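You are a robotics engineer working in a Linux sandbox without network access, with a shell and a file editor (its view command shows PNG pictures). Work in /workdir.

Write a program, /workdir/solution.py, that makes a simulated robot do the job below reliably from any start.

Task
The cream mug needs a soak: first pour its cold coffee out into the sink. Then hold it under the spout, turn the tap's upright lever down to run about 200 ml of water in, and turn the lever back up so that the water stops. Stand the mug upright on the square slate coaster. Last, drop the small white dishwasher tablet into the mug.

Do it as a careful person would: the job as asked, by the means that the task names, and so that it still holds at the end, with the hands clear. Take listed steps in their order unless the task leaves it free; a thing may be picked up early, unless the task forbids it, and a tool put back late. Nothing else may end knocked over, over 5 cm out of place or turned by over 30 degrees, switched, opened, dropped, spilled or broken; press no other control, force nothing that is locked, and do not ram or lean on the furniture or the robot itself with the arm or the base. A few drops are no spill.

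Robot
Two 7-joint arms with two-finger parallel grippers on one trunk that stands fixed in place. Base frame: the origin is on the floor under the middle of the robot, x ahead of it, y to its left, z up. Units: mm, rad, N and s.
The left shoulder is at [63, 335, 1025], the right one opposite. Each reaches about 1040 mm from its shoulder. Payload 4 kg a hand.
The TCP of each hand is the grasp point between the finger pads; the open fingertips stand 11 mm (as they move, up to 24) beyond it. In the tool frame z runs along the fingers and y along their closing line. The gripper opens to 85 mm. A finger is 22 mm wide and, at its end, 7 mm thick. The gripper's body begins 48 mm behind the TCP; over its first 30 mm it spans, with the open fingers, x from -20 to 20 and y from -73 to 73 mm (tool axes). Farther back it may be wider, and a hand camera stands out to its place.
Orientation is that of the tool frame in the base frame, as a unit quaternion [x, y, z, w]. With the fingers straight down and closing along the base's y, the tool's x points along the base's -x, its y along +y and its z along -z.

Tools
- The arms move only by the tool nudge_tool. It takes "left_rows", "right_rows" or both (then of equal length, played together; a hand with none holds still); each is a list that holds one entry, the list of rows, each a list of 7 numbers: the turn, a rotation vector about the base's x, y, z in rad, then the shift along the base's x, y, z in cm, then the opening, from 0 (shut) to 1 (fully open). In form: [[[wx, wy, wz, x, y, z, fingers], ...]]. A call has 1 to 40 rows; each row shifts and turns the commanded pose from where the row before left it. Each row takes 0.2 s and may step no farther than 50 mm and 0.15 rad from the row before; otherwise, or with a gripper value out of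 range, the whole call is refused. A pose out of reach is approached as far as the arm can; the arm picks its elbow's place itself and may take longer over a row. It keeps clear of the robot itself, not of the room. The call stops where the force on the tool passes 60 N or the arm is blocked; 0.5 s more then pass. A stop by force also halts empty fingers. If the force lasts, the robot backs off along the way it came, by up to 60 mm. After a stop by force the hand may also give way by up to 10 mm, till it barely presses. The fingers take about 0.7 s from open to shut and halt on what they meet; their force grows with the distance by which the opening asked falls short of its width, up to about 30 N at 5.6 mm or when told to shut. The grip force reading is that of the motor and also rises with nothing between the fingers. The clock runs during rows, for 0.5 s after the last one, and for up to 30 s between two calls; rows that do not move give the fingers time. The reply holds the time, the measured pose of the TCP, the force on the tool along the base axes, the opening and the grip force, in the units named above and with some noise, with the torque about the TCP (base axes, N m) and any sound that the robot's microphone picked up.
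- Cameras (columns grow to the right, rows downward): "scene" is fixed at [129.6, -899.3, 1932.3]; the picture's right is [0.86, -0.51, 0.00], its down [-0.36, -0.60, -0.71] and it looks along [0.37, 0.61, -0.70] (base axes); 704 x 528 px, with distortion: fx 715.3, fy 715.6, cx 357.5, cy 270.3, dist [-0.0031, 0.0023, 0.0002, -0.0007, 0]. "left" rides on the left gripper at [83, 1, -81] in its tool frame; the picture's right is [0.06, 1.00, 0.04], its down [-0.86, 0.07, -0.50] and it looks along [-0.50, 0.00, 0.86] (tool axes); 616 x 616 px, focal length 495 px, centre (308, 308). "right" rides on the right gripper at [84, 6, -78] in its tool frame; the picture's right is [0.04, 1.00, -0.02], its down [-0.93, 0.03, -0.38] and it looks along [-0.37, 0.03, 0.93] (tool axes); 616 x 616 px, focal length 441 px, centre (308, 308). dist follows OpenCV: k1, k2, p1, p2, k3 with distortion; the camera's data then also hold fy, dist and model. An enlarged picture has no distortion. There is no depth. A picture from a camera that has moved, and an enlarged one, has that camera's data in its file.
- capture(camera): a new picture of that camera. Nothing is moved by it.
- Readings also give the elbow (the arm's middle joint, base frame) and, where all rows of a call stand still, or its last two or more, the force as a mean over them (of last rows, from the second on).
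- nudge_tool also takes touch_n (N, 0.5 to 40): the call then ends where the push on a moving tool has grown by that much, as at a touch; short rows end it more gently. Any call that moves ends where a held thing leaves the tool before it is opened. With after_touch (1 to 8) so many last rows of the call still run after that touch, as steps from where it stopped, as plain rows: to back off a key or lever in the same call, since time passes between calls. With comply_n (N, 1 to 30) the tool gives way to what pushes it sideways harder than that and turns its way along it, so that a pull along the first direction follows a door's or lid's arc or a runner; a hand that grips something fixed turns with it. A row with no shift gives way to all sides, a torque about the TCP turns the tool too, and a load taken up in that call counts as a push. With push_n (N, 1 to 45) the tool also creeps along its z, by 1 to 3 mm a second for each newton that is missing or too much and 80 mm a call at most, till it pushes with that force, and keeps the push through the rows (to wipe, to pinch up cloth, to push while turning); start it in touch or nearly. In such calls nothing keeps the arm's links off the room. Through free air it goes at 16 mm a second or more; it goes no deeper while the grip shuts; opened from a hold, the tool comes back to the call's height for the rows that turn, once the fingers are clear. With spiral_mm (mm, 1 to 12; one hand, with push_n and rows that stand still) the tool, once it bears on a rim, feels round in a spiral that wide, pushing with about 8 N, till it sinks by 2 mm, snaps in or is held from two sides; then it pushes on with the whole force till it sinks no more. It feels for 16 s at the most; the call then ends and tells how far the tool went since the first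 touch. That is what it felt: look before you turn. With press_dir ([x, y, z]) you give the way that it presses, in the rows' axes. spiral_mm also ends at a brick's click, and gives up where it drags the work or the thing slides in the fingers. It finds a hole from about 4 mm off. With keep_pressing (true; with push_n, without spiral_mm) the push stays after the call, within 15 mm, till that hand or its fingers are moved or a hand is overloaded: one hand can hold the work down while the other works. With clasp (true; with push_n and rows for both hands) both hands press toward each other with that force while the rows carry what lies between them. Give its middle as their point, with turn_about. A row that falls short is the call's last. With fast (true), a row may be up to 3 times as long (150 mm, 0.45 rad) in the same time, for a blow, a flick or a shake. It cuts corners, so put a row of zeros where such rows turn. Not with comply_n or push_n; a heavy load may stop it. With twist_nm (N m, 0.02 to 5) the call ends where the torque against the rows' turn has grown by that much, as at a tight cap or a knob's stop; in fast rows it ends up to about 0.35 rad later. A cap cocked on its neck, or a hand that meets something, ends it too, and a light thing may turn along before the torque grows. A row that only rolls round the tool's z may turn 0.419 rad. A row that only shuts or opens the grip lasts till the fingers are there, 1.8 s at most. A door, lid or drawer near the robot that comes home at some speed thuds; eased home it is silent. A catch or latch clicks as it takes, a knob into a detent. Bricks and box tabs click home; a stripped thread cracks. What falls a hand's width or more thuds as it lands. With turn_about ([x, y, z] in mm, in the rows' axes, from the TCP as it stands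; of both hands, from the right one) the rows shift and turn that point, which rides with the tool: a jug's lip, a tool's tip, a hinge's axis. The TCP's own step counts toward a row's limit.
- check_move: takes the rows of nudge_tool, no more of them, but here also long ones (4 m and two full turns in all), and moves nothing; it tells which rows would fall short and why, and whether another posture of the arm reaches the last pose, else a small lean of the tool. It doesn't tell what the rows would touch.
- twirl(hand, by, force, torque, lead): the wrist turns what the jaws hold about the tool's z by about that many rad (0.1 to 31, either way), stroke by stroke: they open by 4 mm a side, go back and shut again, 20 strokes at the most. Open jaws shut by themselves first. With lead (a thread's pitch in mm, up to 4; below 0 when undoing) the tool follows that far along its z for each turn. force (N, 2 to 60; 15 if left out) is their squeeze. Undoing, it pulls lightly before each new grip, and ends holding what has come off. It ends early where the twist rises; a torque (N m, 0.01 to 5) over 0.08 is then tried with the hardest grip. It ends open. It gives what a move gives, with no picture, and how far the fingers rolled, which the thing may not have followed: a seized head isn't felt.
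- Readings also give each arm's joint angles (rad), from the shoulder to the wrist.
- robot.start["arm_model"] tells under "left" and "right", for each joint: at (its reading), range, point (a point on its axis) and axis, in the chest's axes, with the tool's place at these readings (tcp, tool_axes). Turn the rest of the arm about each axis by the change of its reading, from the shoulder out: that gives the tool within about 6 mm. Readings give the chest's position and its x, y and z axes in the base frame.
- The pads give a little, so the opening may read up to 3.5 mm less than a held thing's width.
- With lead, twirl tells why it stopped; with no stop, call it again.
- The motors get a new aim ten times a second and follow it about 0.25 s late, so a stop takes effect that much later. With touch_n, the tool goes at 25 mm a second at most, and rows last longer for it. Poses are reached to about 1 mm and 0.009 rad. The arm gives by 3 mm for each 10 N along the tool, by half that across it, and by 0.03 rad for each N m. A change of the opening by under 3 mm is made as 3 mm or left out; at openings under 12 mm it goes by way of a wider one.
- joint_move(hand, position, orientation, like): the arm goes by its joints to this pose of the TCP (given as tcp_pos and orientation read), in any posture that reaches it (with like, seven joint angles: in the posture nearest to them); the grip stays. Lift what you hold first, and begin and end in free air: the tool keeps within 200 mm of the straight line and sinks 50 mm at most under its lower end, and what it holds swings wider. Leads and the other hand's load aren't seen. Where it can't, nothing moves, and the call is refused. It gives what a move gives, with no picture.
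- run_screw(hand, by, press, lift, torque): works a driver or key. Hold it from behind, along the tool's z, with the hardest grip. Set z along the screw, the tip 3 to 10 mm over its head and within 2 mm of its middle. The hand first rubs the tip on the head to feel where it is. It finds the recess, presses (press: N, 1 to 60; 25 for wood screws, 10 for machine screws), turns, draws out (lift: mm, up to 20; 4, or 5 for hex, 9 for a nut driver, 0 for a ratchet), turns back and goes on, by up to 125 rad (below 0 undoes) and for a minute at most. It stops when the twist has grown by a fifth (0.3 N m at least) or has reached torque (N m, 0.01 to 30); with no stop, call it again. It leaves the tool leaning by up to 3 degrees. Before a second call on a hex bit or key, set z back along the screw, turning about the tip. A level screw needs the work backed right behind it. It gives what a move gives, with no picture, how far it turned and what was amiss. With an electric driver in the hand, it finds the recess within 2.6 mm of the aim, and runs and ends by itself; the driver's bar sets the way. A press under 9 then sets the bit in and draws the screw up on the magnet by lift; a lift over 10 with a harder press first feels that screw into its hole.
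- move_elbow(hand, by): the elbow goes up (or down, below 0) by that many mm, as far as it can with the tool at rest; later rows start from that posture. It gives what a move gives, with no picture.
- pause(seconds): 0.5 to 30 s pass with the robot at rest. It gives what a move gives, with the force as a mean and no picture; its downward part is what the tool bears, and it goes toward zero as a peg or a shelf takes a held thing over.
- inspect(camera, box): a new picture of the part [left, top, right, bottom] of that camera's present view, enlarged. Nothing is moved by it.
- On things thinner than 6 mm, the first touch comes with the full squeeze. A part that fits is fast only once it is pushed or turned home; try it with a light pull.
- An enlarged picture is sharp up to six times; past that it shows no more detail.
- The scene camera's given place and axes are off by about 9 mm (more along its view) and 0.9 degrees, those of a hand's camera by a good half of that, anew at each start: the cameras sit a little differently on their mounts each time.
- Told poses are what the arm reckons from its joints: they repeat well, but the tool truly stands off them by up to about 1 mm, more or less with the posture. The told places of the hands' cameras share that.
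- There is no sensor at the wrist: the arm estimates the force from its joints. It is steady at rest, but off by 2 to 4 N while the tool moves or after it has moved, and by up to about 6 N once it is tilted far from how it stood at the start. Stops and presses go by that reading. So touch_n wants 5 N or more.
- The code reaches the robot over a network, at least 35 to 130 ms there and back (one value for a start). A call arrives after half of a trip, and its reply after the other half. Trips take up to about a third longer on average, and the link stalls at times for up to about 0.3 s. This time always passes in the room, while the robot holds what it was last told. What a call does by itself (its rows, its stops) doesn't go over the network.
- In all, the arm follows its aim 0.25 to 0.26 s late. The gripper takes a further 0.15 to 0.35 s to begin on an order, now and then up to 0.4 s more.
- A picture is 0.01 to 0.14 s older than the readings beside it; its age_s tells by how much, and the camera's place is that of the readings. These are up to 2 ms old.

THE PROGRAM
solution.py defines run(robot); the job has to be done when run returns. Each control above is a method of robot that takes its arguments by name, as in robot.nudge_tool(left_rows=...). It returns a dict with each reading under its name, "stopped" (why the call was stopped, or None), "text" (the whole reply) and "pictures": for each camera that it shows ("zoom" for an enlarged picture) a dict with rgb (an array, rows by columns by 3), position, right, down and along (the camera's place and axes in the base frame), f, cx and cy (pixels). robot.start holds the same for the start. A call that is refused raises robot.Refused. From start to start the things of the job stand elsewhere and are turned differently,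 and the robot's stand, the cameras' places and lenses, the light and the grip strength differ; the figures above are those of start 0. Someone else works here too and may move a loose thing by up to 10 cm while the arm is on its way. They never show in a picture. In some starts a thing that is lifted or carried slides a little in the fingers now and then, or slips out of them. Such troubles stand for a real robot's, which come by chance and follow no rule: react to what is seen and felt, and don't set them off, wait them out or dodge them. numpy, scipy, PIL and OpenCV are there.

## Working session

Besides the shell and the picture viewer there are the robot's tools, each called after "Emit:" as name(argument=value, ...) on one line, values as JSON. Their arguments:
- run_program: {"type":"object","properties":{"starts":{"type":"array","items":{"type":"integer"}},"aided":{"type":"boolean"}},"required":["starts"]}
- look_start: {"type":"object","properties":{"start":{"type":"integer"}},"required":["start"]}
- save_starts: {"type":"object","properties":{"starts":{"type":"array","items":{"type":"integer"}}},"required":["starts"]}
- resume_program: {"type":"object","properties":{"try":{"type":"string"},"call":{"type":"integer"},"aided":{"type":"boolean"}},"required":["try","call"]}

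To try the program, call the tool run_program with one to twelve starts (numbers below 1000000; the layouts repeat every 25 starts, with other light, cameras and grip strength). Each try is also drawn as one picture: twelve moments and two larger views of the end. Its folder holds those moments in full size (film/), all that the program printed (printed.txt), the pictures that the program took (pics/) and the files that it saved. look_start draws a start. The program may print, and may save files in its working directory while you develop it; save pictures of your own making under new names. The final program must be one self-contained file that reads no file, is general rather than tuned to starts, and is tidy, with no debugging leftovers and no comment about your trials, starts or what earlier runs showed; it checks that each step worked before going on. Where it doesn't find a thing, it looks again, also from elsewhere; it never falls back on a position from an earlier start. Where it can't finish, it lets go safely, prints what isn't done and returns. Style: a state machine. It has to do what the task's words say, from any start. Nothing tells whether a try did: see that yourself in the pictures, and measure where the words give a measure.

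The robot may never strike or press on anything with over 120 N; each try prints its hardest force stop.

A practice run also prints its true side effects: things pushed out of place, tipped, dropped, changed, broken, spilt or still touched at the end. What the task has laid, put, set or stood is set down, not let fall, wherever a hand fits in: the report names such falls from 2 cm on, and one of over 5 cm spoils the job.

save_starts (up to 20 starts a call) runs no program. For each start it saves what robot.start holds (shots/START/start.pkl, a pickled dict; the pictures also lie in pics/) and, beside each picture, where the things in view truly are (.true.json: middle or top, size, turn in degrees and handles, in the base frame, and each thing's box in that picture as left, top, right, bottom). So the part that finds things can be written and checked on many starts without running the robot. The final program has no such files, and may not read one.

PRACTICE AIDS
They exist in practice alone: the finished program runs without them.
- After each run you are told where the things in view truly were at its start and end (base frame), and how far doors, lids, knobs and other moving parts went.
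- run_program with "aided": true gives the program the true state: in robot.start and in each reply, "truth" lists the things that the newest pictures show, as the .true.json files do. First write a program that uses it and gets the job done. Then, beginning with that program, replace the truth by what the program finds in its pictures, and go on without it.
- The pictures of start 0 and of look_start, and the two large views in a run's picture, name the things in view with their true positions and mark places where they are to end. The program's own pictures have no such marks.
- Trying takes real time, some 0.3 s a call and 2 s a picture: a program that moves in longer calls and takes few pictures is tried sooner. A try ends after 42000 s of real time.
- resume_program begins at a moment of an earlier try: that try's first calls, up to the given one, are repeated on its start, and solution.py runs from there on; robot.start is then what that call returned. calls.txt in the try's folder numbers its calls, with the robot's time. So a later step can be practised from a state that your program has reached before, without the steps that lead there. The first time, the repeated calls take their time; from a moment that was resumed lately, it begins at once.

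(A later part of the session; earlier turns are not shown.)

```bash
                pictures.append(self.look_at(self.kitchen.point((10, 0, 0)), 560, 30 * DEG, azimuth, [hand]))
                self.eyes.calibrate(hand, pictures[-1])
            kitchen = self.eyes.measure_kitchen(pictures, self.kitchen)
            if kitchen:
                break
        else:
            raise Setback("the hand cameras don't confirm the sink")
        self.kitchen = kitchen
        self.clutter = likely_clutter(kitchen)
        pictures = self.scan(((-10, -360, 480, 40, 15), (-80, -560, 480, 45, -30))) + [self.eyes.snap("scene")]
        self.clutter = find_clutter(pictures, kitchen)
        self.mug = self.locate(find_mug, "mug", pictures)
        self.coaster = self.locate(find_coaster, "coaster", pictures)
        self.tablet = find_tablet(pictures, kitchen, mug=self.mug)
        self.surveyed = True
        return State.PICK_MUG

    def locate(self, find, name, pictures=(), near=None):
        """Finds a thing near its last place, else anywhere in these pictures, else by a new search."""
        def attempt(shots, hint=None):
            return find(shots, self.kitchen, hint, self.mug) if shots else None

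        return (near and attempt(pictures, near)) or attempt(pictures) or self.search(attempt, name)

    def pick_mug(self):
        self.mug = self.mug or self.locate(find_mug, "mug")
        self.plan = MugPlan(self.arms, self.mug, self.coaster, self.obstacles(without=[self.mug]))

        def options():
            for grip, turn, azimuth in self.plan.picks(self.contents):
                hand, pitch = self.plan.grips[grip]
                pose = mug_grip(self.mug, self.mug.foot, azimuth, pitch)
                near = moved(pose, back=STAND_OFF)
                yield (self.arms[hand], self.hover_pose(self.arms[hand], near), (near, pose, moved(pose, LIFT * UP)),
                       (self.arms[hand], grip, turn, azimuth, pitch))

        arm, grip, turn, azimuth, pitch = self.travel(options(), "to the mug")
        planned, hover = self.mug, arm.pose
        for close in (False, True):
            self.mug = find_mug([self.eyes.snap(arm.name)], self.kitchen, self.mug)
            if not self.mug or norm((self.mug.foot - planned.foot)[:2]) > 14 \
                    or abs(wrap(self.mug.handle - planned.handle)) > 12 * DEG:
                print("          the mug is not as it was seen before")
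                if close:
                    arm.go(hover)
                return State.PICK_MUG
            pose = mug_grip(self.mug, self.mug.foot, azimuth, pitch)
            arm.go(moved(pose, back=52 if close else STAND_OFF))
        if arm.feel(pose, 10):
            raise Setback("the hand met something on its way round the mug")
        width = arm.set_opening(0)
        if abs(width - 2 * self.mug.radius) > 5:
            arm.set_opening(FULL_OPENING)
            raise Setback(f"the fingers shut to {width:.0f} mm, which is not the mug's width")
        self.hold = Hold(arm, grip, turn, pitch, (self.mug.rim - arm.tcp) @ arm.axes, UP @ arm.axes)
        arm.load = mug_balls(self.mug, pitch, self.mug.handle - azimuth)
        upright = self.hold.pitch
        self.watch_hold()
        self.hold.bias = np.clip(self.hold.pitch - upright, -3 * DEG, 3 * DEG)
        arm.go(moved(pose, LIFT * UP), pace=Arm.SLOW)
        return State.CARRY_MUG

    def has_mug(self):
        return self.hold.arm.grip == 0 and self.hold.arm.opening > 2 * self.mug.radius - 12

    def watch_hold(self):
        """Sees how the mug sits in the fingers now; returns the picture and the mug's rim and axis in it."""
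        if not self.has_mug():
            raise Setback("the mug has left the fingers")
        arm, hold = self.hold.arm, self.hold
        picture = self.eyes.snap(arm.name)
        rim, axis = arm.tcp + arm.axes @ hold.rim, arm.axes @ hold.axis
        rim, axis = find_held_rim(picture, self.mug, rim, axis, arm.axes[:, 1]) or (rim, axis)
        hold.rim, hold.axis = (rim - arm.tcp) @ arm.axes, axis @ arm.axes
        return picture, rim, axis

    def carry_mug(self):
        self.watch_hold()
        if self.hold.is_poor or not self.plan.can_act(self.contents, self.hold.grip, self.hold.turn):
            return State.SET_DOWN
        return State.POUR if self.contents is Contents.COFFEE else State.FILL

    def pour(self):
        hold, arm = self.hold, self.hold.arm
        ways = [(make_pose(pose[:3], pose[3], hold.pitch), roll) for _, pose, roll in
                pours(arm, self.mug, hold.pitch, MugPlan.TURNS[hold.turn], self.obstacles())]
        pose, roll = self.travel(((arm, pose, (moved(pose, roll=roll), pose), (pose, roll)) for pose, roll in ways),
                                 "over the bowl")
        arm.go(moved(pose, roll=roll), pace=(10.0, 0.075))
        self.link.call("pause", seconds=2.5)
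        arm.go(pose, pace=Arm.BRISK)
        picture, rim, axis = self.watch_hold()
        if holds_coffee(picture, self.mug, rim, axis):
            raise Setback("there is still coffee in the mug")
        self.contents, self.water = Contents.NOTHING, 0.0
        return State.CARRY_MUG

    def take_lever(self, arm, grips, alone):
        """Goes to the lever, sees just where it is, and grips it."""
        def options():
            for grip in grips:
                pulled = lever_pose(self.kitchen, grip, LEVER_ANGLE, LEVER_ANGLE)
                near = moved(grip, back=STAND_OFF)
                yield arm, self.hover_pose(arm, near), (near, grip, pulled, grip), grip

        if abs(arm.opening - LEVER_OPENING) > 5:
            arm.set_opening(LEVER_OPENING)
        grip = self.travel(options(), "to the lever", alone)
        pictures = [self.eyes.snap(arm.name)]
        arm.go(moved(grip, back=STAND_OFF))
        seen = find_lever(pictures + [self.eyes.snap(arm.name)], self.kitchen)
        if not seen:
            raise Setback("the lever is not to be seen")
        shift, angle = seen
        grip = moved(lever_pose(self.kitchen, grip, angle, angle), shift)
        arm.go(moved(grip, back=36))
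        if arm.feel(grip, 10):
            raise Setback("the hand met something on its way round the lever")
        self.lever = Lever(arm, replace(self.kitchen, origin=self.kitchen.origin + shift))
        if not self.lever.seize(angle):
            self.lever = None
            arm.set_opening(LEVER_OPENING)
            raise Setback("the fingers missed the lever")

    def leave_lever(self):
        """Lets the lever go and sees that it stands upright."""
        lever, self.lever = self.lever, None
        lever.arm.set_opening(LEVER_OPENING)
        lever.arm.go(moved(lever.grip, back=STAND_OFF), pace=(18.0, 0.1))
        seen = find_lever([self.eyes.snap(lever.arm.name)], lever.kitchen, known=True)
        if not seen or seen[1] > 0:
            raise Setback("the lever is not seen upright")
        self.tap_hand = None

    def run_water(self, amount, scales=None):
        """Opens the tap and shuts it when this much has run; `scales` is an arm that feels the flow."""
        lever = self.lever
        swept = lever.swept(self.link.clock) if lever.log else 0.0
        self.tap_hand = lever.arm
        lever.open(np.clip(amount / (3.5 * self.flow), 5 * DEG, LEVER_ANGLE))
        times, weights = [], []
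        while True:
            left = amount / self.flow - (lever.swept(self.link.clock) - swept) - lever.closing_sweep()
            wait = left / max(lever.angle, 2 * DEG)
            if wait < 1.1 or len(times) > 20:
                break
            self.link.call("pause", seconds=0.5)
            times.append(self.link.clock)
            if scales:
                weights.append(-scales.reading("mean force")[2] * ML_PER_NEWTON)
            if len(weights) > 1:
                self.flow = np.clip(np.polyfit(times, weights, 1)[0] / max(lever.angle, 2 * DEG), 30, 300)
        time.sleep(float(np.clip(wait, 0, 1.1)))
        lever.shut()

    def judge_water(self):
        print(f"          the mug holds {self.water:.0f} ml")
        if self.water > WATER_MOST:
            self.contents = Contents.COFFEE     # too much: it is poured out again
        elif self.water >= WATER_LEAST:
            self.contents = Contents.WATER

    def weigh(self, arm):
        self.link.call("pause", seconds=1.0)
        return -arm.reading("mean force")[2] * ML_PER_NEWTON

    def fill(self):
        hold, holder = self.hold, self.hold.arm
        setups = self.plan.setups[hold.grip]
        holds = list({tuple(pose): pose for _, pose, _ in setups}.values())
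        pose = self.travel(((holder, hold.corrected(pose), (), pose) for pose in holds), "under the spout")
        self.take_lever(self.other(holder), [grip for _, p, grip in setups if np.array_equal(p, pose)], False)
        while self.contents is Contents.NOTHING:
            self.watch_hold()
            if norm(hold.corrected(pose)[:3] - holder.tcp) > 5 or abs(hold.pitch - holder.pose[4]) > 4 * DEG:
                holder.follow(holder.straight([hold.corrected(pose)], Arm.SLOW))
            tare = self.weigh(holder) - self.water
            self.run_water(WATER_ML - self.water, holder)
            before, weighed = self.water, self.weigh(holder) - tare
            picture, rim, axis = self.watch_hold()
            self.water = water_volume(picture, self.mug, rim, axis, weighed)
            self.judge_water()
            if self.water < before + 5:
                raise Setback("no water came into the mug")
        self.leave_lever()
        first = self.weigh(holder)
        if self.weigh(holder) > first + 5:
            self.tap_hand = self.other(holder)
            raise Setback("the water still runs")
        return State.CARRY_MUG

    def look_into_mug(self):
        picture = self.look_at(self.mug.rim, 230, 40 * DEG)
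        self.mug = find_mug([picture], self.kitchen, self.mug) or self.mug
        return picture

    def fill_standing(self):
        levers = [(cost, self.arms[hand], grip) for hand in HANDS for grip, cost in zip(*self.plan.levers[hand])]
        if not levers:
            raise Setback("neither hand reaches the lever")
        arm = min(levers, key=lambda lever: lever[0])[1]
        print("          the hands can't reach spout and lever at once, so the mug stands under the spout")
        self.take_lever(arm, self.plan.levers[arm.name][0][:12], True)
        amount = min(WATER_ML - self.water, 150)
        self.run_water(amount)
        swept, before = self.lever.swept(self.link.clock), self.water
        self.water += amount
        self.leave_lever()
        arm.set_opening(FULL_OPENING)
        self.water = water_volume(self.look_into_mug(), self.mug, self.mug.rim, UP, self.water)
        if amount > 60:
            self.flow = np.clip((self.water - before) / swept, 30, 300)
        self.judge_water()
        return State.FILL_STANDING if self.contents is Contents.NOTHING else State.PICK_MUG

    def stand_mug(self, puts):
        """Stands the held mug on the first of these (spot, azimuth) that it gets to; returns that spot."""
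        hold, arm = self.hold, self.hold.arm

        def options():
            for spot, azimuth in puts:
                pose = mug_grip(self.mug, self.plan.spots[spot], azimuth, hold.planned_pitch)
                down = hold.corrected(pose)
                yield arm, moved(down, LIFT * UP), (down, moved(down, back=STAND_OFF)), (spot, pose)

        spot, pose = self.travel(options(), "to stand the mug down")
        self.watch_hold()
        down = hold.corrected(pose)
        doubt = 12 if spot == MugPlan.BOWL else 5
        arm.go(moved(down, (doubt + 3) * UP), pace=Arm.SLOW)
        arm.follow(arm.straight([moved(down, -doubt * UP)], (1.6, 0.03)), touch_n=7)
        rim = arm.tcp + arm.axes @ hold.rim
        self.mug = replace(self.mug, foot=np.append(rim[:2], self.plan.spots[spot][2]),
                           handle=pose[3] + MugPlan.TURNS[hold.turn])
        self.let_mug_go()
        self.withdraw(arm)
        return spot

    def let_mug_go(self):
        arm, self.hold = self.hold.arm, None
        arm.load = np.zeros((0, 4))
        arm.set_opening(FULL_OPENING)

    def set_down(self):
        hold, arm = self.hold, self.hold.arm
        if self.contents is Contents.WATER:
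            self.park(self.other(arm))
            coaster = find_coaster([self.eyes.snap("scene")], self.kitchen, self.coaster)
            if coaster and norm(coaster.top - self.coaster.top) > 15:
                self.coaster = coaster
            self.plan = MugPlan(self.arms, self.mug, self.coaster, self.obstacles())
        puts = self.plan.puts(self.contents, hold.grip, hold.turn)
        spot = self.stand_mug(puts + self.plan.refuges(hold.grip, hold.turn))
        if spot == MugPlan.COASTER:
            return State.CHECK_MUG
        self.mug = find_mug([self.eyes.snap(arm.name)], self.kitchen, self.mug)
        return State.FILL_STANDING if spot == MugPlan.BOWL and self.mug else State.PICK_MUG

    def check_mug(self):
        """Sees that the mug stands on the coaster and, once the tablet is dropped, that it lies inside."""
        picture = self.look_at((self.mug.foot + self.mug.rim) / 2, 270, 50 * DEG)
        self.mug = self.locate(find_mug, "mug", [picture], self.mug)
        self.coaster = self.locate(find_coaster, "coaster", [picture], self.coaster)
        self.on_coaster = norm((self.mug.foot - self.coaster.top)[:2]) < 12
        if self.tablet_dropped and not self.tablet_in:
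            self.tablet_in = holds_tablet(picture, self.mug)
            if not self.tablet_in:
                self.tablet = self.locate(find_tablet, "tablet")
                self.tablet_dropped = False
        if not self.on_coaster:
            return State.PICK_MUG
        return State.DONE if self.tablet_in else State.PICK_TABLET

    def tablet_drops(self, arm, middle):
        """(cost, pose) that have the held tablet in the mug's mouth, best first."""
        turn, pitch, height = combinations(np.arange(-60, 61, 20) * DEG, np.arange(5, 86, 10) * DEG, (-8, 4, 14, 26))
        poses = make_pose(self.mug.rim + height[:, None] * UP, arm.bearing(self.mug.rim) + turn, pitch)
        poses = moved(poses, -tool_axes(poses) @ middle)
        costs = np.max([arm.strain(p, self.obstacles(), 45.0) for p in (poses, moved(poses, 35 * UP))], 0)
        costs = np.where(height > 26 - 36 * pitch, costs + height / 30, np.inf)
        return [(costs[i], poses[i]) for i, in best(costs, 10)]

    def tablet_picks(self, tablet, hands=HANDS):
        """(cost, arm, grip, width), best first; a hand that can't take it on to the mug comes last."""
        grips, widths = tablet_grips(tablet)
        obstacles, picks = self.obstacles(without=[self.tablet]), []
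        obstacles.posts += [(top - 3 * UP, radius) for top, radius in self.coaster.posts()]
        for arm in (self.arms[hand] for hand in hands):
            onward = min((cost for cost, _ in self.tablet_drops(arm, np.array([0, 0, 18.0]))), default=10.0)
            costs = np.max([arm.strain(p, obstacles, 62.0) for p in (
                grips, moved(grips, back=STAND_OFF), moved(grips, LIFT * UP))], 0)
            costs += onward + 0.5 * np.cos(grips[:, 4]) + widths / 60
            picks += [(costs[i], arm, grips[i], widths[i]) for i, in best(costs, 6)]
        return sorted(picks, key=lambda pick: pick[0])

    def pick_tablet(self):
        self.tablet = self.tablet or self.locate(find_tablet, "tablet")

        def options():
            for _, arm, grip, _ in self.tablet_picks(self.tablet):
                near = moved(grip, back=STAND_OFF)
                yield arm, self.hover_pose(arm, near), (near, grip, moved(grip, LIFT * UP)), (arm, grip)

        arm, grip = self.travel(options(), "to the tablet")
        planned, hover = self.tablet, arm.pose
        for close in (False, True):
            self.tablet = find_tablet([self.eyes.snap(arm.name)], self.kitchen, self.tablet, self.mug)
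            if not self.tablet or norm((self.tablet.top - planned.top)[:2]) > 14:
                print("          the tablet is not where it was seen before")
                if close:
                    arm.go(hover)
                return State.PICK_TABLET
            grips, widths = tablet_grips(self.tablet)
            same = np.argmin(np.abs(wrap(grips[:, 3:5] - grip[3:5])).sum(1))
            grip, width = grips[same], widths[same]
            if close:
                arm.set_opening(width + 24)
            arm.go(moved(grip, back=24 if close else STAND_OFF))
        if arm.feel(grip, 8):
            if norm(arm.tcp - grip[:3]) > 7:
                raise Setback("the hand met something on its way round the tablet")
            arm.go(moved(arm.pose, 3 * UP))
        held = arm.set_opening(0)
        if abs(held - width) > 6:
            raise Setback(f"the fingers shut to {held:.0f} mm, which is not the tablet's width")
        self.tablet_hold = arm, (self.tablet.top - UP * self.tablet.size[2] / 2 - arm.tcp) @ arm.axes
        arm.go(moved(grip, LIFT * UP), pace=Arm.SLOW)
        return State.DROP_TABLET

    def has_tablet(self):
        return self.tablet_hold[0].grip == 0 and self.tablet_hold[0].opening > 9

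    def lay_tablet(self, spots):
        """Lays the held tablet on the first of these spots that the hand gets to."""
        arm, middle = self.tablet_hold
        poses = [make_pose(spot + UP * self.tablet.size[2] / 2, arm.bearing(spot), arm.pose[4]) for spot in spots]
        poses = [moved(pose, -tool_axes(pose) @ middle) for pose in poses]
        azimuth = arm.pose[3]
        spot, pose = self.travel(((arm, moved(pose, LIFT * UP), (pose,), (spot, pose))
                                  for spot, pose in zip(spots, poses)), "to lay the tablet down")
        arm.feel(pose, 7)
        arm.set_opening(arm.opening + 20)
        self.tablet_hold = None
        self.tablet = replace(self.tablet, top=spot + UP * self.tablet.size[2], yaw=self.tablet.yaw + pose[3] - azimuth)
        self.withdraw(arm)
        arm.set_opening(FULL_OPENING)

    def drop_tablet(self):
        arm, middle = self.tablet_hold
        if not self.has_tablet():
            raise Setback("the tablet has left the fingers")
        drops = self.tablet_drops(arm, middle)
        if not drops:
            # Out of this hand's reach: hand it over by way of a spot that is near both shoulders.
            spots = MugPlan.free_spots(self.mug, self.coaster, self.obstacles())
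            self.lay_tablet(sorted(spots, key=lambda spot: max(norm(spot - a.shoulder) for a in self.arms.values())))
            return State.PICK_TABLET
        arm.load = np.array([[*middle, 22.0]])
        try:
            pose = self.travel(((arm, moved(pose, 35 * UP), (pose,), pose) for _, pose in drops), "over the mug")
        finally:
            arm.load = np.zeros((0, 4))
        if not self.has_tablet():
            raise Setback("the tablet has left the fingers")
        mug = find_mug([self.eyes.snap(arm.name), self.eyes.snap("scene")], self.kitchen, self.mug)
        if mug and norm((mug.foot - self.mug.foot)[:2]) > 10:
            print("          the mug is not where it was seen before")
            self.mug = mug
            return State.DROP_TABLET
        if arm.feel(pose, 7) and self.has_tablet():
            raise Setback("the hand met something over the mug")
        arm.set_opening(arm.opening + 9)
        self.tablet_hold, self.tablet_dropped = None, True
        arm.go(moved(pose, 35 * UP), pace=Arm.SLOW)
        arm.set_opening(FULL_OPENING)
        return State.CHECK_MUG

    def secure_tap(self):
        """Shuts the tap if it may be running."""
        if self.tap_hand and not self.lever:
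            obstacles = self.obstacles(self.tap_hand)
            self.take_lever(self.tap_hand, lever_grips(self.tap_hand, obstacles)[0][:12], self.hold is None)
        if self.lever:
            try:
                self.lever.shut()
            finally:
                self.leave_lever()

    def free_hands(self):
        """Forgets what has left the fingers, and draws the empty hands back and opens them."""
        if self.hold and not self.has_mug():
            self.let_mug_go()
            self.mug = None
        if self.tablet_hold and not self.has_tablet():
            self.tablet_dropped = norm((self.tablet_hold[0].tcp - self.mug.rim)[:2]) < 70
            self.tablet_hold = self.tablet = None
        busy = [self.hold and self.hold.arm, self.tablet_hold and self.tablet_hold[0]]
        for arm in self.arms.values():
            if arm not in busy and arm.name not in self.parked:
                if arm.grip == 0:
                    arm.set_opening(arm.opening + 20)
                if arm.tcp[2] < self.kitchen.top + 160:
                    self.withdraw(arm)
                self.park(arm)
            if arm not in busy and arm.grip < 1:
                arm.set_opening(FULL_OPENING)

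    def recover(self):
        if not self.surveyed:
            return State.SURVEY
        self.secure_tap()
        self.free_hands()
        if self.hold:
            arm = self.hold.arm
            if abs(arm.pose[5]) > 0.01:
                arm.go(moved(arm.pose, roll=-arm.pose[5]))
            return State.CARRY_MUG
        if self.tablet_hold:
            return State.DROP_TABLET
        self.mug = self.mug or self.locate(find_mug, "mug")
        if self.contents is Contents.WATER and self.mug.foot[2] > self.kitchen.top - 50:
            return State.CHECK_MUG
        under_spout = norm((self.mug.foot - self.kitchen.point(Kitchen.OUTLET))[:2]) < 18
        return State.FILL_STANDING if under_spout and self.contents is Contents.NOTHING else State.PICK_MUG

    def put_all_down(self):
        if self.hold:
            self.stand_mug(self.plan.refuges(self.hold.grip, self.hold.turn))
        if self.tablet_hold:
            spots = MugPlan.free_spots(self.mug, self.coaster, self.obstacles())
            self.lay_tablet(sorted(spots, key=lambda spot: norm(spot - self.tablet_hold[0].tcp)))

    def finish(self):
        """Leaves the tap shut and the hands empty and clear, and says what isn't done."""
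        if self.surveyed:
            for step in (self.secure_tap, self.free_hands, self.put_all_down, self.free_hands):
                try:
                    step()
                except Setback as setback:
                    print(f"          {setback}")
        undone = [step for step, done in (
            ("pouring the mug out", self.contents is not Contents.COFFEE),
            ("running the water in", self.contents is Contents.WATER),
            ("shutting the tap", self.tap_hand is None),
            ("standing the mug on the coaster", self.on_coaster),
            ("dropping the tablet in", self.tablet_in),
            ("clearing the hands", len(self.parked) == len(HANDS))) if not done]
        print("Not done: " + "; ".join(undone) if undone else "The job is done.")


def run(robot):
    Job(robot).run()
E
sed -i 's/self.other(self.other(arm)).name/arm.name/' p5_job.py
cat > p3_stub.py <<'E'
import pickle, inspect as _inspect
TRUE={}
@dataclass
class Mount:
    position: np.ndarray
    axes: np.ndarray
class Eyes:
    def __init__(s,link,arms):
        s.link=link; s.arms=arms; s.mounts={}; s.n=0; TRUE.clear()
        for h,a in arms.items():
            c=link.readings['pictures'][h]
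            s.mounts[h]=Mount((c['position']-a.tcp)@a.axes,a.axes.T@np.c_[c['right'],c['down'],c['along']])
        for t in link.readings['truth']: TRUE[t['name']]=t
        if not getattr(link.robot.__class__,'MOCK',0): pickle.dump(dict(link.readings),open('start.pkl','wb'))
    def snap(s,name):
        d=s.link.call('capture',camera=name)
        for t in d['truth']: TRUE[t['name']]=t
        if not getattr(s.link.robot.__class__,'MOCK',0):
            tag=[f.function for f in _inspect.stack()[1:6]]
            tag='-'.join(tag[:tag.index('run')][::-1]) if 'run' in tag else 'x'
            s.n+=1
            pickle.dump({'name':name,'pic':d['pictures'][name],'state':{k:v for k,v in s.link.readings.items() if k not in('pictures','arm_model','text')},'truth':dict(TRUE)},open(f's{s.n:02d}_{name}_{tag}.pkl','wb'))
        return name
    def calibrate(s,hand,picture):
        s.arms[hand].set_opening(25); s.snap(hand); s.arms[hand].set_opening(85)
    def measure_kitchen(s,pictures,k): return k
def true_kitchen():
    k=TRUE['sink bowl']; return Kitchen(np.array([*k['centre'][:2],k['foot_top_z'][1]]),(k['yaw']+90)*DEG,(k['size'][0]+k['size'][1])/727)
def likely_clutter(k): return [(k.point((110,-680,260)),130.),(k.point((150,-520,33)),70.),(k.point((-240,-790,22)),95.)]
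def find_clutter(p,k): return likely_clutter(k)
def find_mug(p,k,near=None,mug=None):
    m=TRUE['mug']; a=m['yaw']*DEG; c=np.array(m['centre'])-heading(a)*(m['size'][0]-m['size'][1])/2
    return Mug(np.array([c[0],c[1],m['foot_top_z'][0]]),a,k.scale)
def _block(n):
    m=TRUE.get(n); return m and Block(np.array([*m['centre'][:2],m['foot_top_z'][1]]),m['yaw']*DEG,np.array(m['size']))
def find_coaster(p,k,near=None,mug=None): return _block('slate coaster')
def find_tablet(p,k,near=None,mug=None): return _block('dishwasher tablet')
def find_held_rim(p,mug,rim,axis,y):
    print('            held: rim',rim.round(),'true',TRUE['mug']['foot_top_z'],TRUE['mug'].get('tilt')); return None
def holds_coffee(*a): return False
def holds_tablet(*a): return True
def water_volume(p,mug,rim,axis,guess): return guess
def find_lever(p,k,known=False):
    l=TRUE['tap lever']; print('            lever',l['now'],k.local(np.array(l['handles'][0])).round(1))
    a=l['now']*DEG if l['now']>1 else 0.
    sp=k.point(Kitchen.LEVER_GRIP)-k.point(Kitchen.LEVER_PIVOT)
    return np.array(l['handles'][0])-k.point(Kitchen.LEVER_PIVOT)-rotation(-k.axes[:,1]*a)@sp, a


E
cat > p6_stub.py <<'E'


Job.spot_sink=lambda s: true_kitchen()
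E
cat > p7_debug.py <<'E'


np.set_printoptions(precision=1,suppress=True,linewidth=200)
_sw=Lever.swing
def _swing(s,aim):
    _sw(s,aim); print(f'            swing t {s.arm.link.clock} aim {aim/DEG:.1f} angle {s.angle/DEG:.1f} F {(s.arm.reading("wrist_force")-s.idle_force)@s.kitchen.axes} w {s.arm.opening}')
Lever.swing=_swing
_rw=Job.run_water
def _run(s,*a):
    _rw(s,*a); print(f'            flow {s.flow:.0f} swept*flow {s.lever.swept(s.link.clock)*s.flow:.0f}')
Job.run_water=_run
_tr=Job.travel
def _travel(s,o,aim,alone=True):
    o=list(o); t=time.time(); tag=_tr(s,[(a,g,th,(i,tg)) for i,(a,g,th,tg) in enumerate(o)],aim,alone); a=o[tag[0]][0]
    print(f'            {aim}: {a.name} #{tag[0]}/{len(o)} at {s.kitchen.local(a.tcp).round()} az {wrap(a.pose[3]-s.kitchen.yaw)/DEG:.0f} pitch {a.pose[4]/DEG:.0f} err {norm(a.tcp-o[tag[0]][1][:3]):.1f} q {a.reading("joint angles")}')
    return tag[1]
Job.travel=_travel
_call=Link.call
_seen=set()
def _c(s,control,**k):
    d=_call(s,control,**k)
    for l in d.get('text','').split('\n'):
        if not l.startswith(('left','right','chest','time','taken')) and l and (l not in _seen or 'so far' not in l): _seen.add(l); print('            !!',s.clock,control,l[:200])
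    return d
Link.call=_c
E
cat > mock.py <<'E'
"""Kinematic stand-in for the robot, to test the planner on many layouts."""
import sys,io,contextlib,time as _t,copy
src=''.join(open(f'/workdir/dev/{p}.py').read() for p in ['p1_base','p2_arm','p3_stub','p4_plan','p5_job','p6_stub','p7_debug'])
open('/tmp/mocksrc.py','w').write(src); exec(compile(src,'/tmp/mocksrc.py','exec'))
from tr import truth,start
time.sleep=lambda s:None
class Mock:
    MOCK=1
    class Refused(Exception): pass
    def __init__(s,st,T):
        s.T=T; s.t=0; TRUE.clear(); TRUE.update(T); s.k=true_kitchen()
        T['tap lever']={'name':'tap lever','now':0,'handles':[s.k.point(Kitchen.LEVER_GRIP)]}
        s.start=dict(st,truth=list(T.values())); L=Link(s); s.A={h:Arm(L,h) for h in HANDS}
        s.q={h:np.array(st[h+'_joint angles']) for h in HANDS}; s.w={h:85. for h in HANDS}; s.held={h:None for h in HANDS}; s.water=0; s.mingap=99; s.short=0; s.picks=0; s.lv=None; s.jm=0
    def rep(s,dt):
        s.t+=dt; s.water+=dt*1.7*s.T['tap lever']['now']; d={'stopped':None,'time_s':round(s.t,1),'truth':list(s.T.values())}
        for h in HANDS:
            t,R,P,_=s.A[h].forward(s.q[h]); F=[0,0,-s.water/102]
            d.update({h+'_tcp_pos':t,h+'_orientation':Rotation.from_matrix(R).as_quat(),h+'_joint angles':s.q[h],h+'_elbow':P[3],h+'_opening':s.w[h],h+'_wrist_force':F,h+'_mean force':F})
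        return d
    def pose(s,t,R):
        az=azimuth_of(R[:,2]) if abs(R[2,2])<0.9999 else 0.; p=make_pose(t,az,np.arcsin(np.clip(-R[2,2],-1,1))); x=R[:,0]@tool_axes(p); p[5]=np.arctan2(x[1],x[0]); return p
    def capture(s,camera): return dict(s.rep(0.1),pictures={})
    def pause(s,seconds): return s.rep(seconds+0.5)
    def move_elbow(s,hand,by):
        a=s.A[hand]; t,R,P,A=a.forward(s.q[hand]); p=s.pose(t,R); z0=P[3][2]
        for i in range(60):
            t,R,P,A=a.forward(s.q[hand]); n=np.linalg.svd(np.vstack([np.cross(A,t-P).T,300*A.T]))[2][-1]
            c=[a.inverse(s.q[hand]+0.05*g*n,p) for g in(1,-1)]; c=max(c,key=lambda c:c[1][2])
            if c[1][2]<=P[3][2]+0.05 or c[2]>1 or P[3][2]>z0+by: break
            s.q[hand]=c[0]
        return s.rep(2)
    def joint_move(s,hand,position,orientation,like):
        s.jm+=1
        s.q[hand],_,e=s.A[hand].inverse(np.array(like),s.pose(np.array(position),Rotation.from_quat(orientation).as_matrix())); assert e<2; return s.rep(8)
    def nudge_tool(s,left_rows=None,right_rows=None,**k):
        h='left' if left_rows else 'right'; rows=np.array((left_rows or right_rows)[0]); a=s.A[h]
        assert len(rows)<=40 and norm(rows[:,:3]).max()<=0.15 and norm(rows[:,3:6]).max()<=5,(len(rows),norm(rows[:,:3]).max(),norm(rows[:,3:6]).max())
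        t,R,_,_=a.forward(s.q[h]); o=HANDS[1-HANDS.index(h)]; to,Ro,Po,_=s.A[o].forward(s.q[o]); ob=Obstacles(s.k,likely_clutter(s.k)[:1],s.A[o].balls(s.pose(to,Ro),Po[3],s.w[o],a.load))
        for r in rows:
            t=t+10*r[3:6]; R=rotation(r[:3])@R; p=s.pose(t,R); s.q[h],el,e=a.inverse(s.q[h],p); s.short=max(s.short,e)
            g=ob.gap(a.balls(p,el,s.w[h],a.load))
            if g<min(s.mingap,0): print('            GAP',g)
            s.mingap=min(s.mingap,g); H=s.held[h]
            if r[6]*85>s.w[h]: s.held[h]=None; s.w[h]=r[6]*85
            elif H=='lever':
                d=(t-s.lv)@s.k.axes; s.T['tap lever']['now']=max(0,np.arctan2(-d[0],d[2]+85)/DEG)
            elif H:
                m=s.T[H[0]]; c=t+R@H[1]; m['centre']=c; m['yaw']=azimuth_of(R@H[2])/DEG; m['foot_top_z']=[round(c[2]-m['size'][2]/2),round(c[2]+m['size'][2]/2)]
                l=s.k.local(c); floor=s.k.top-(170*s.k.scale if abs(l[0])<185 and abs(l[1])<168 else 0)
                if 'touch_n' in k and m['foot_top_z'][0]<=floor: return dict(s.rep(0.5),stopped='touch')
            elif r[6]*85<s.w[h]:
                s.w[h]=r[6]*85
                for n,rad in(('dishwasher tablet',30),('mug',45)):
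                    m=s.T[n]
                    if r[6]==0 and norm(np.array(m['centre'])-t)<rad:
                        s.held[h]=(n,(m['centre']-t)@R,heading(m['yaw']*DEG)@R); s.picks+=1
                        s.w[h]=m['size'][1] if n=='mug' or abs(s.held[h][2][1])<0.5 else m['size'][0]
                if r[6]==0 and norm(t-s.k.point(Kitchen.LEVER_GRIP))<20: s.held[h]='lever'; s.w[h]=11.; s.lv=t
            s.rep(0.2)
        return s.rep(0.5)
def layout(n):
    st=start(n%25); T=copy.deepcopy(truth(n%25))
    if n<25: return st,T
    rng=np.random.default_rng(n); TRUE.update(T); k=true_kitchen()
    rob=k.local(np.zeros(3))*k.scale+rng.uniform(-1,1,3)*[12,40,0]; yaw=k.yaw+rng.uniform(-4,4)*DEG
    o=-rotation(UP*yaw)@rob; T['sink bowl']['centre']=[o[0],o[1],0]; T['sink bowl']['yaw']=yaw/DEG-90; k=true_kitchen(); P=[]
    for name,lo,hi,far in(('mug',(-270,-600),(30,-260),950),('slate coaster',(-150,-520),(235,-280),980),('dishwasher tablet',(-295,-700),(95,-250),900)):
        while 1:
            p=k.point([*rng.uniform(lo,hi),0])
            if all(norm(p-q)>115 for q in P) and all(norm(p[:2]-t[:2])>r+40 for t,r in likely_clutter(k)) and min(norm(p[:2]-[60,y]) for y in(330,-330))<far: break
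        P.append(p); T[name]['centre'][:2]=p[:2]; T[name]['yaw']=rng.uniform(-180,180)
    return st,T
if __name__=='__main__':
    ns=eval(sys.argv[1])
    for n in ns:
        st,T=layout(n); m=Mock(st,T); buf=io.StringIO(); t0=_t.time()
        try:
            with contextlib.redirect_stdout(buf): run(m)
        finally:
            if len(ns)==1: print(buf.getvalue())
        o=buf.getvalue().split('\n'); why=[o[i-1].strip() for i,l in enumerate(o) if 'RECOVER' in l]
        lv=[l.split('lever: ')[1].split(' #')[0]+l.split(']')[1].split('err')[0] for l in o if 'to the lever:' in l][:1]
        print(n,f'yaw {m.k.yaw/DEG:.0f} t {m.t:.0f} cpu {_t.time()-t0:.0f} picks {m.picks} jm {m.jm} gap {m.mingap:.0f} short {m.short:.0f} water {m.water:.0f}',*lv,'STAND' if any('FILL_ST' in l for l in o) else '',o[-2][:60],why[:2],flush=True)
E
export OMP_NUM_THREADS=1; python3 mock.py "[0]"
```

```text
   0.0 s  SURVEY
            to a viewpoint: left #0/10 at [-221.  110.  380.] az -26 pitch 30 err 0.2 q [-0.3 -0.1 -0.6  1.8 -0.3  0.5  0.3]
            to a viewpoint: right #0/10 at [-239.  -87.  385.] az 24 pitch 40 err 0.0 q [-0.4 -0.1 -0.8  1.5 -0.1  0.8  0. ]
            to a viewpoint: right #0/20 at [-234. -388.  313.] az 12 pitch 40 err 0.1 q [-0.5 -0.1 -0.1  1.8 -0.7  0.8  1. ]
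            to a viewpoint: right #0/20 at [-229. -483.  347.] az -20 pitch 50 err 0.0 q [-0.6 -0.  -0.3  1.5  0.   0.9 -0.1]
  35.0 s  PICK_MUG
            to the mug: left #1/12 at [-302. -141.  187.] az -61 pitch 30 err 0.0 q [ 0.1  0.4 -0.9  2.  -0.3 -0.1  0.6]
            held: rim [ 530. -255.  983.] true [890.0, 983.0] 0
  51.4 s  CARRY_MUG
            held: rim [ 530. -255. 1021.] true [929, 1022] 0
  51.5 s  POUR
            over the bowl: left #0/40 at [-50. -40.  70.] az -45 pitch 30 err 0.0 q [-0.1  0.9 -0.7  1.7 -0.1 -0.2  0.8]
            held: rim [712. -39. 987.] true [894, 987] 0
  72.8 s  CARRY_MUG
            held: rim [712. -39. 987.] true [894, 987] 0
  72.9 s  FILL
            under the spout: left #0/22 at [32.  3. 21.] az -15 pitch 30 err 0.2 q [ 0.4  0.9 -0.2  1.5 -0.8 -0.5  0.8]
            to the lever: right #0/15 at [ 117. -173.  189.] az 43 pitch 0 err 0.1 q [-0.2  1.  -0.3  1.3 -1.9  0.9  2.4]
            lever 0 [233.  -64.5 138. ]
            held: rim [792.   6. 938.] true [846, 939] 0
            swing t 91.1 aim 11.0 angle 11.1 F [ 0.   0.  -0.2] w 11.0
            swing t 92.4 aim 26.0 angle 26.0 F [ 0.   0.  -0.6] w 11.0
            swing t 96.1 aim -2.0 angle -1.9 F [ 0.   0.  -1.7] w 11.0
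            swing t 96.8 aim -4.0 angle -3.9 F [ 0.   0.  -1.7] w 11.0
            swing t 97.5 aim -3.9 angle -3.9 F [ 0.   0.  -1.7] w 11.0
            flow 96 swept*flow 172
            held: rim [792.   6. 938.] true [846, 939] 0
          the mug holds 173 ml
            held: rim [792.   6. 938.] true [846, 939] 0
            swing t 101.6 aim 5.0 angle 5.0 F [ 0.   0.  -1.8] w 11.0
            swing t 104.5 aim -2.0 angle -2.0 F [ 0.   0.  -1.9] w 11.0
            swing t 105.2 aim -4.0 angle -3.9 F [ 0.   0.  -1.9] w 11.0
            swing t 105.9 aim -3.9 angle -3.9 F [ 0.   0.  -1.9] w 11.0
            flow 96 swept*flow 195
            held: rim [792.   6. 938.] true [846, 939] 0
          the mug holds 196 ml
            lever 0 [233.  -64.5 138. ]
 113.2 s  CARRY_MUG
            held: rim [792.   6. 938.] true [846, 939] 0
 113.3 s  SET_DOWN
            to stand the mug down: left #0/50 at [ -77. -341.  111.] az -51 pitch 30 err 0.0 q [ 0.9  1.   0.3  0.9 -1.   0.3  0.8]
            held: rim [ 690. -335. 1027.] true [935, 1028] 0
 140.5 s  CHECK_MUG
            to a viewpoint: left #0/20 at [-133. -280.  194.] az -48 pitch 40 err 0.0 q [ 1.1  0.8  0.7  1.  -0.8  0.6  0.5]
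 142.1 s  PICK_TABLET
            to the tablet: right #0/7 at [-159. -485.  180.] az 30 pitch 90 err 0.2 q [-0.4  0.7 -0.2  0.9  0.2  1.6  0.7]
 167.7 s  DROP_TABLET
            over the mug: right #0/10 at [ -80. -343.  143.] az -1 pitch 75 err 0.0 q [-0.1  0.6 -0.2  1.1  0.1  1.2 -0.1]
 178.8 s  CHECK_MUG
            to a viewpoint: right #0/20 at [-175. -327.  194.] az -1 pitch 50 err 0.2 q [-0.1  0.1 -0.2  1.9  0.1  0.5 -0.1]
The job is done.

0 yaw 1 t 184 cpu 6 picks 2 jm 4 gap 27 short 1 water 196 right az 43 pitch 0   The job is done. []
```

```bash
cd /workdir && ls -la . dev && wc -l dev/*.py
```

```text
.:
total 36
drwxr-xr-x  7 agent agent 4096 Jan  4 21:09 .
drwxr-xr-x 22 root  root  4096 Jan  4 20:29 ..
drwxr-xr-x  2 agent agent 4096 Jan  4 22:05 dev
drwxr-xr-x  2 agent agent 4096 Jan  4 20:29 pics
drwxr-xr-x  8 agent agent 4096 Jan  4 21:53 runs
drwxr-xr-x 30 agent agent 4096 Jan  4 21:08 shots
-rw-r--r--  1 agent agent 6838 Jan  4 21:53 solution.py
drwxr-xr-x  3 agent agent 4096 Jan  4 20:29 start0

dev:
total 1188
drwxr-xr-x 2 agent agent    4096 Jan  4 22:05 .
drwxr-xr-x 7 agent agent    4096 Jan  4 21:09 ..
-rw-r--r-- 1 agent agent    1183 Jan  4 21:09 e1.py
-rw-r--r-- 1 agent agent    2004 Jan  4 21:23 e2.py
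-rw-r--r-- 1 agent agent    1032 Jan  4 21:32 e3.py
-rw-r--r-- 1 agent agent    1612 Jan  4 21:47 e4.py
-rw-r--r-- 1 agent agent    1609 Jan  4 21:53 e5.py
-rw-r--r-- 1 agent agent     924 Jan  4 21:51 grid.py
-rw-r--r-- 1 agent agent    1417 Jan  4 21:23 kin0.py
-rw-r--r-- 1 agent agent 1053814 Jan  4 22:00 m.png
-rw-r--r-- 1 agent agent    5913 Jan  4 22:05 mock.py
-rw-r--r-- 1 agent agent     594 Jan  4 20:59 mont.py
-rw-r--r-- 1 agent agent    7464 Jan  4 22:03 p1_base.py
-rw-r--r-- 1 agent agent   14539 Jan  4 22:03 p2_arm.py
-rw-r--r-- 1 agent agent    2745 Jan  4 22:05 p3_stub.py
-rw-r--r-- 1 agent agent   12661 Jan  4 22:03 p4_plan.py
-rw-r--r-- 1 agent agent   34769 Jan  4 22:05 p5_job.py
-rw-r--r-- 1 agent agent      41 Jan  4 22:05 p6_stub.py
-rw-r--r-- 1 agent agent    1231 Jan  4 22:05 p7_debug.py
-rw-r--r-- 1 agent agent     356 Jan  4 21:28 pk.py
-rw-r--r-- 1 agent agent     276 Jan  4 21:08 tr.py
-rw-r--r-- 1 agent agent    5229 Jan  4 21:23 xlib.py
   25 dev/e1.py
   35 dev/e2.py
   18 dev/e3.py
   24 dev/e4.py
   20 dev/e5.py
   13 dev/grid.py
   29 dev/kin0.py
   84 dev/mock.py
   12 dev/mont.py
  216 dev/p1_base.py
  296 dev/p2_arm.py
   49 dev/p3_stub.py
  227 dev/p4_plan.py
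  718 dev/p5_job.py
    3 dev/p6_stub.py
   25 dev/p7_debug.py
    8 dev/pk.py
    7 dev/tr.py
   98 dev/xlib.py
 1907 total
```

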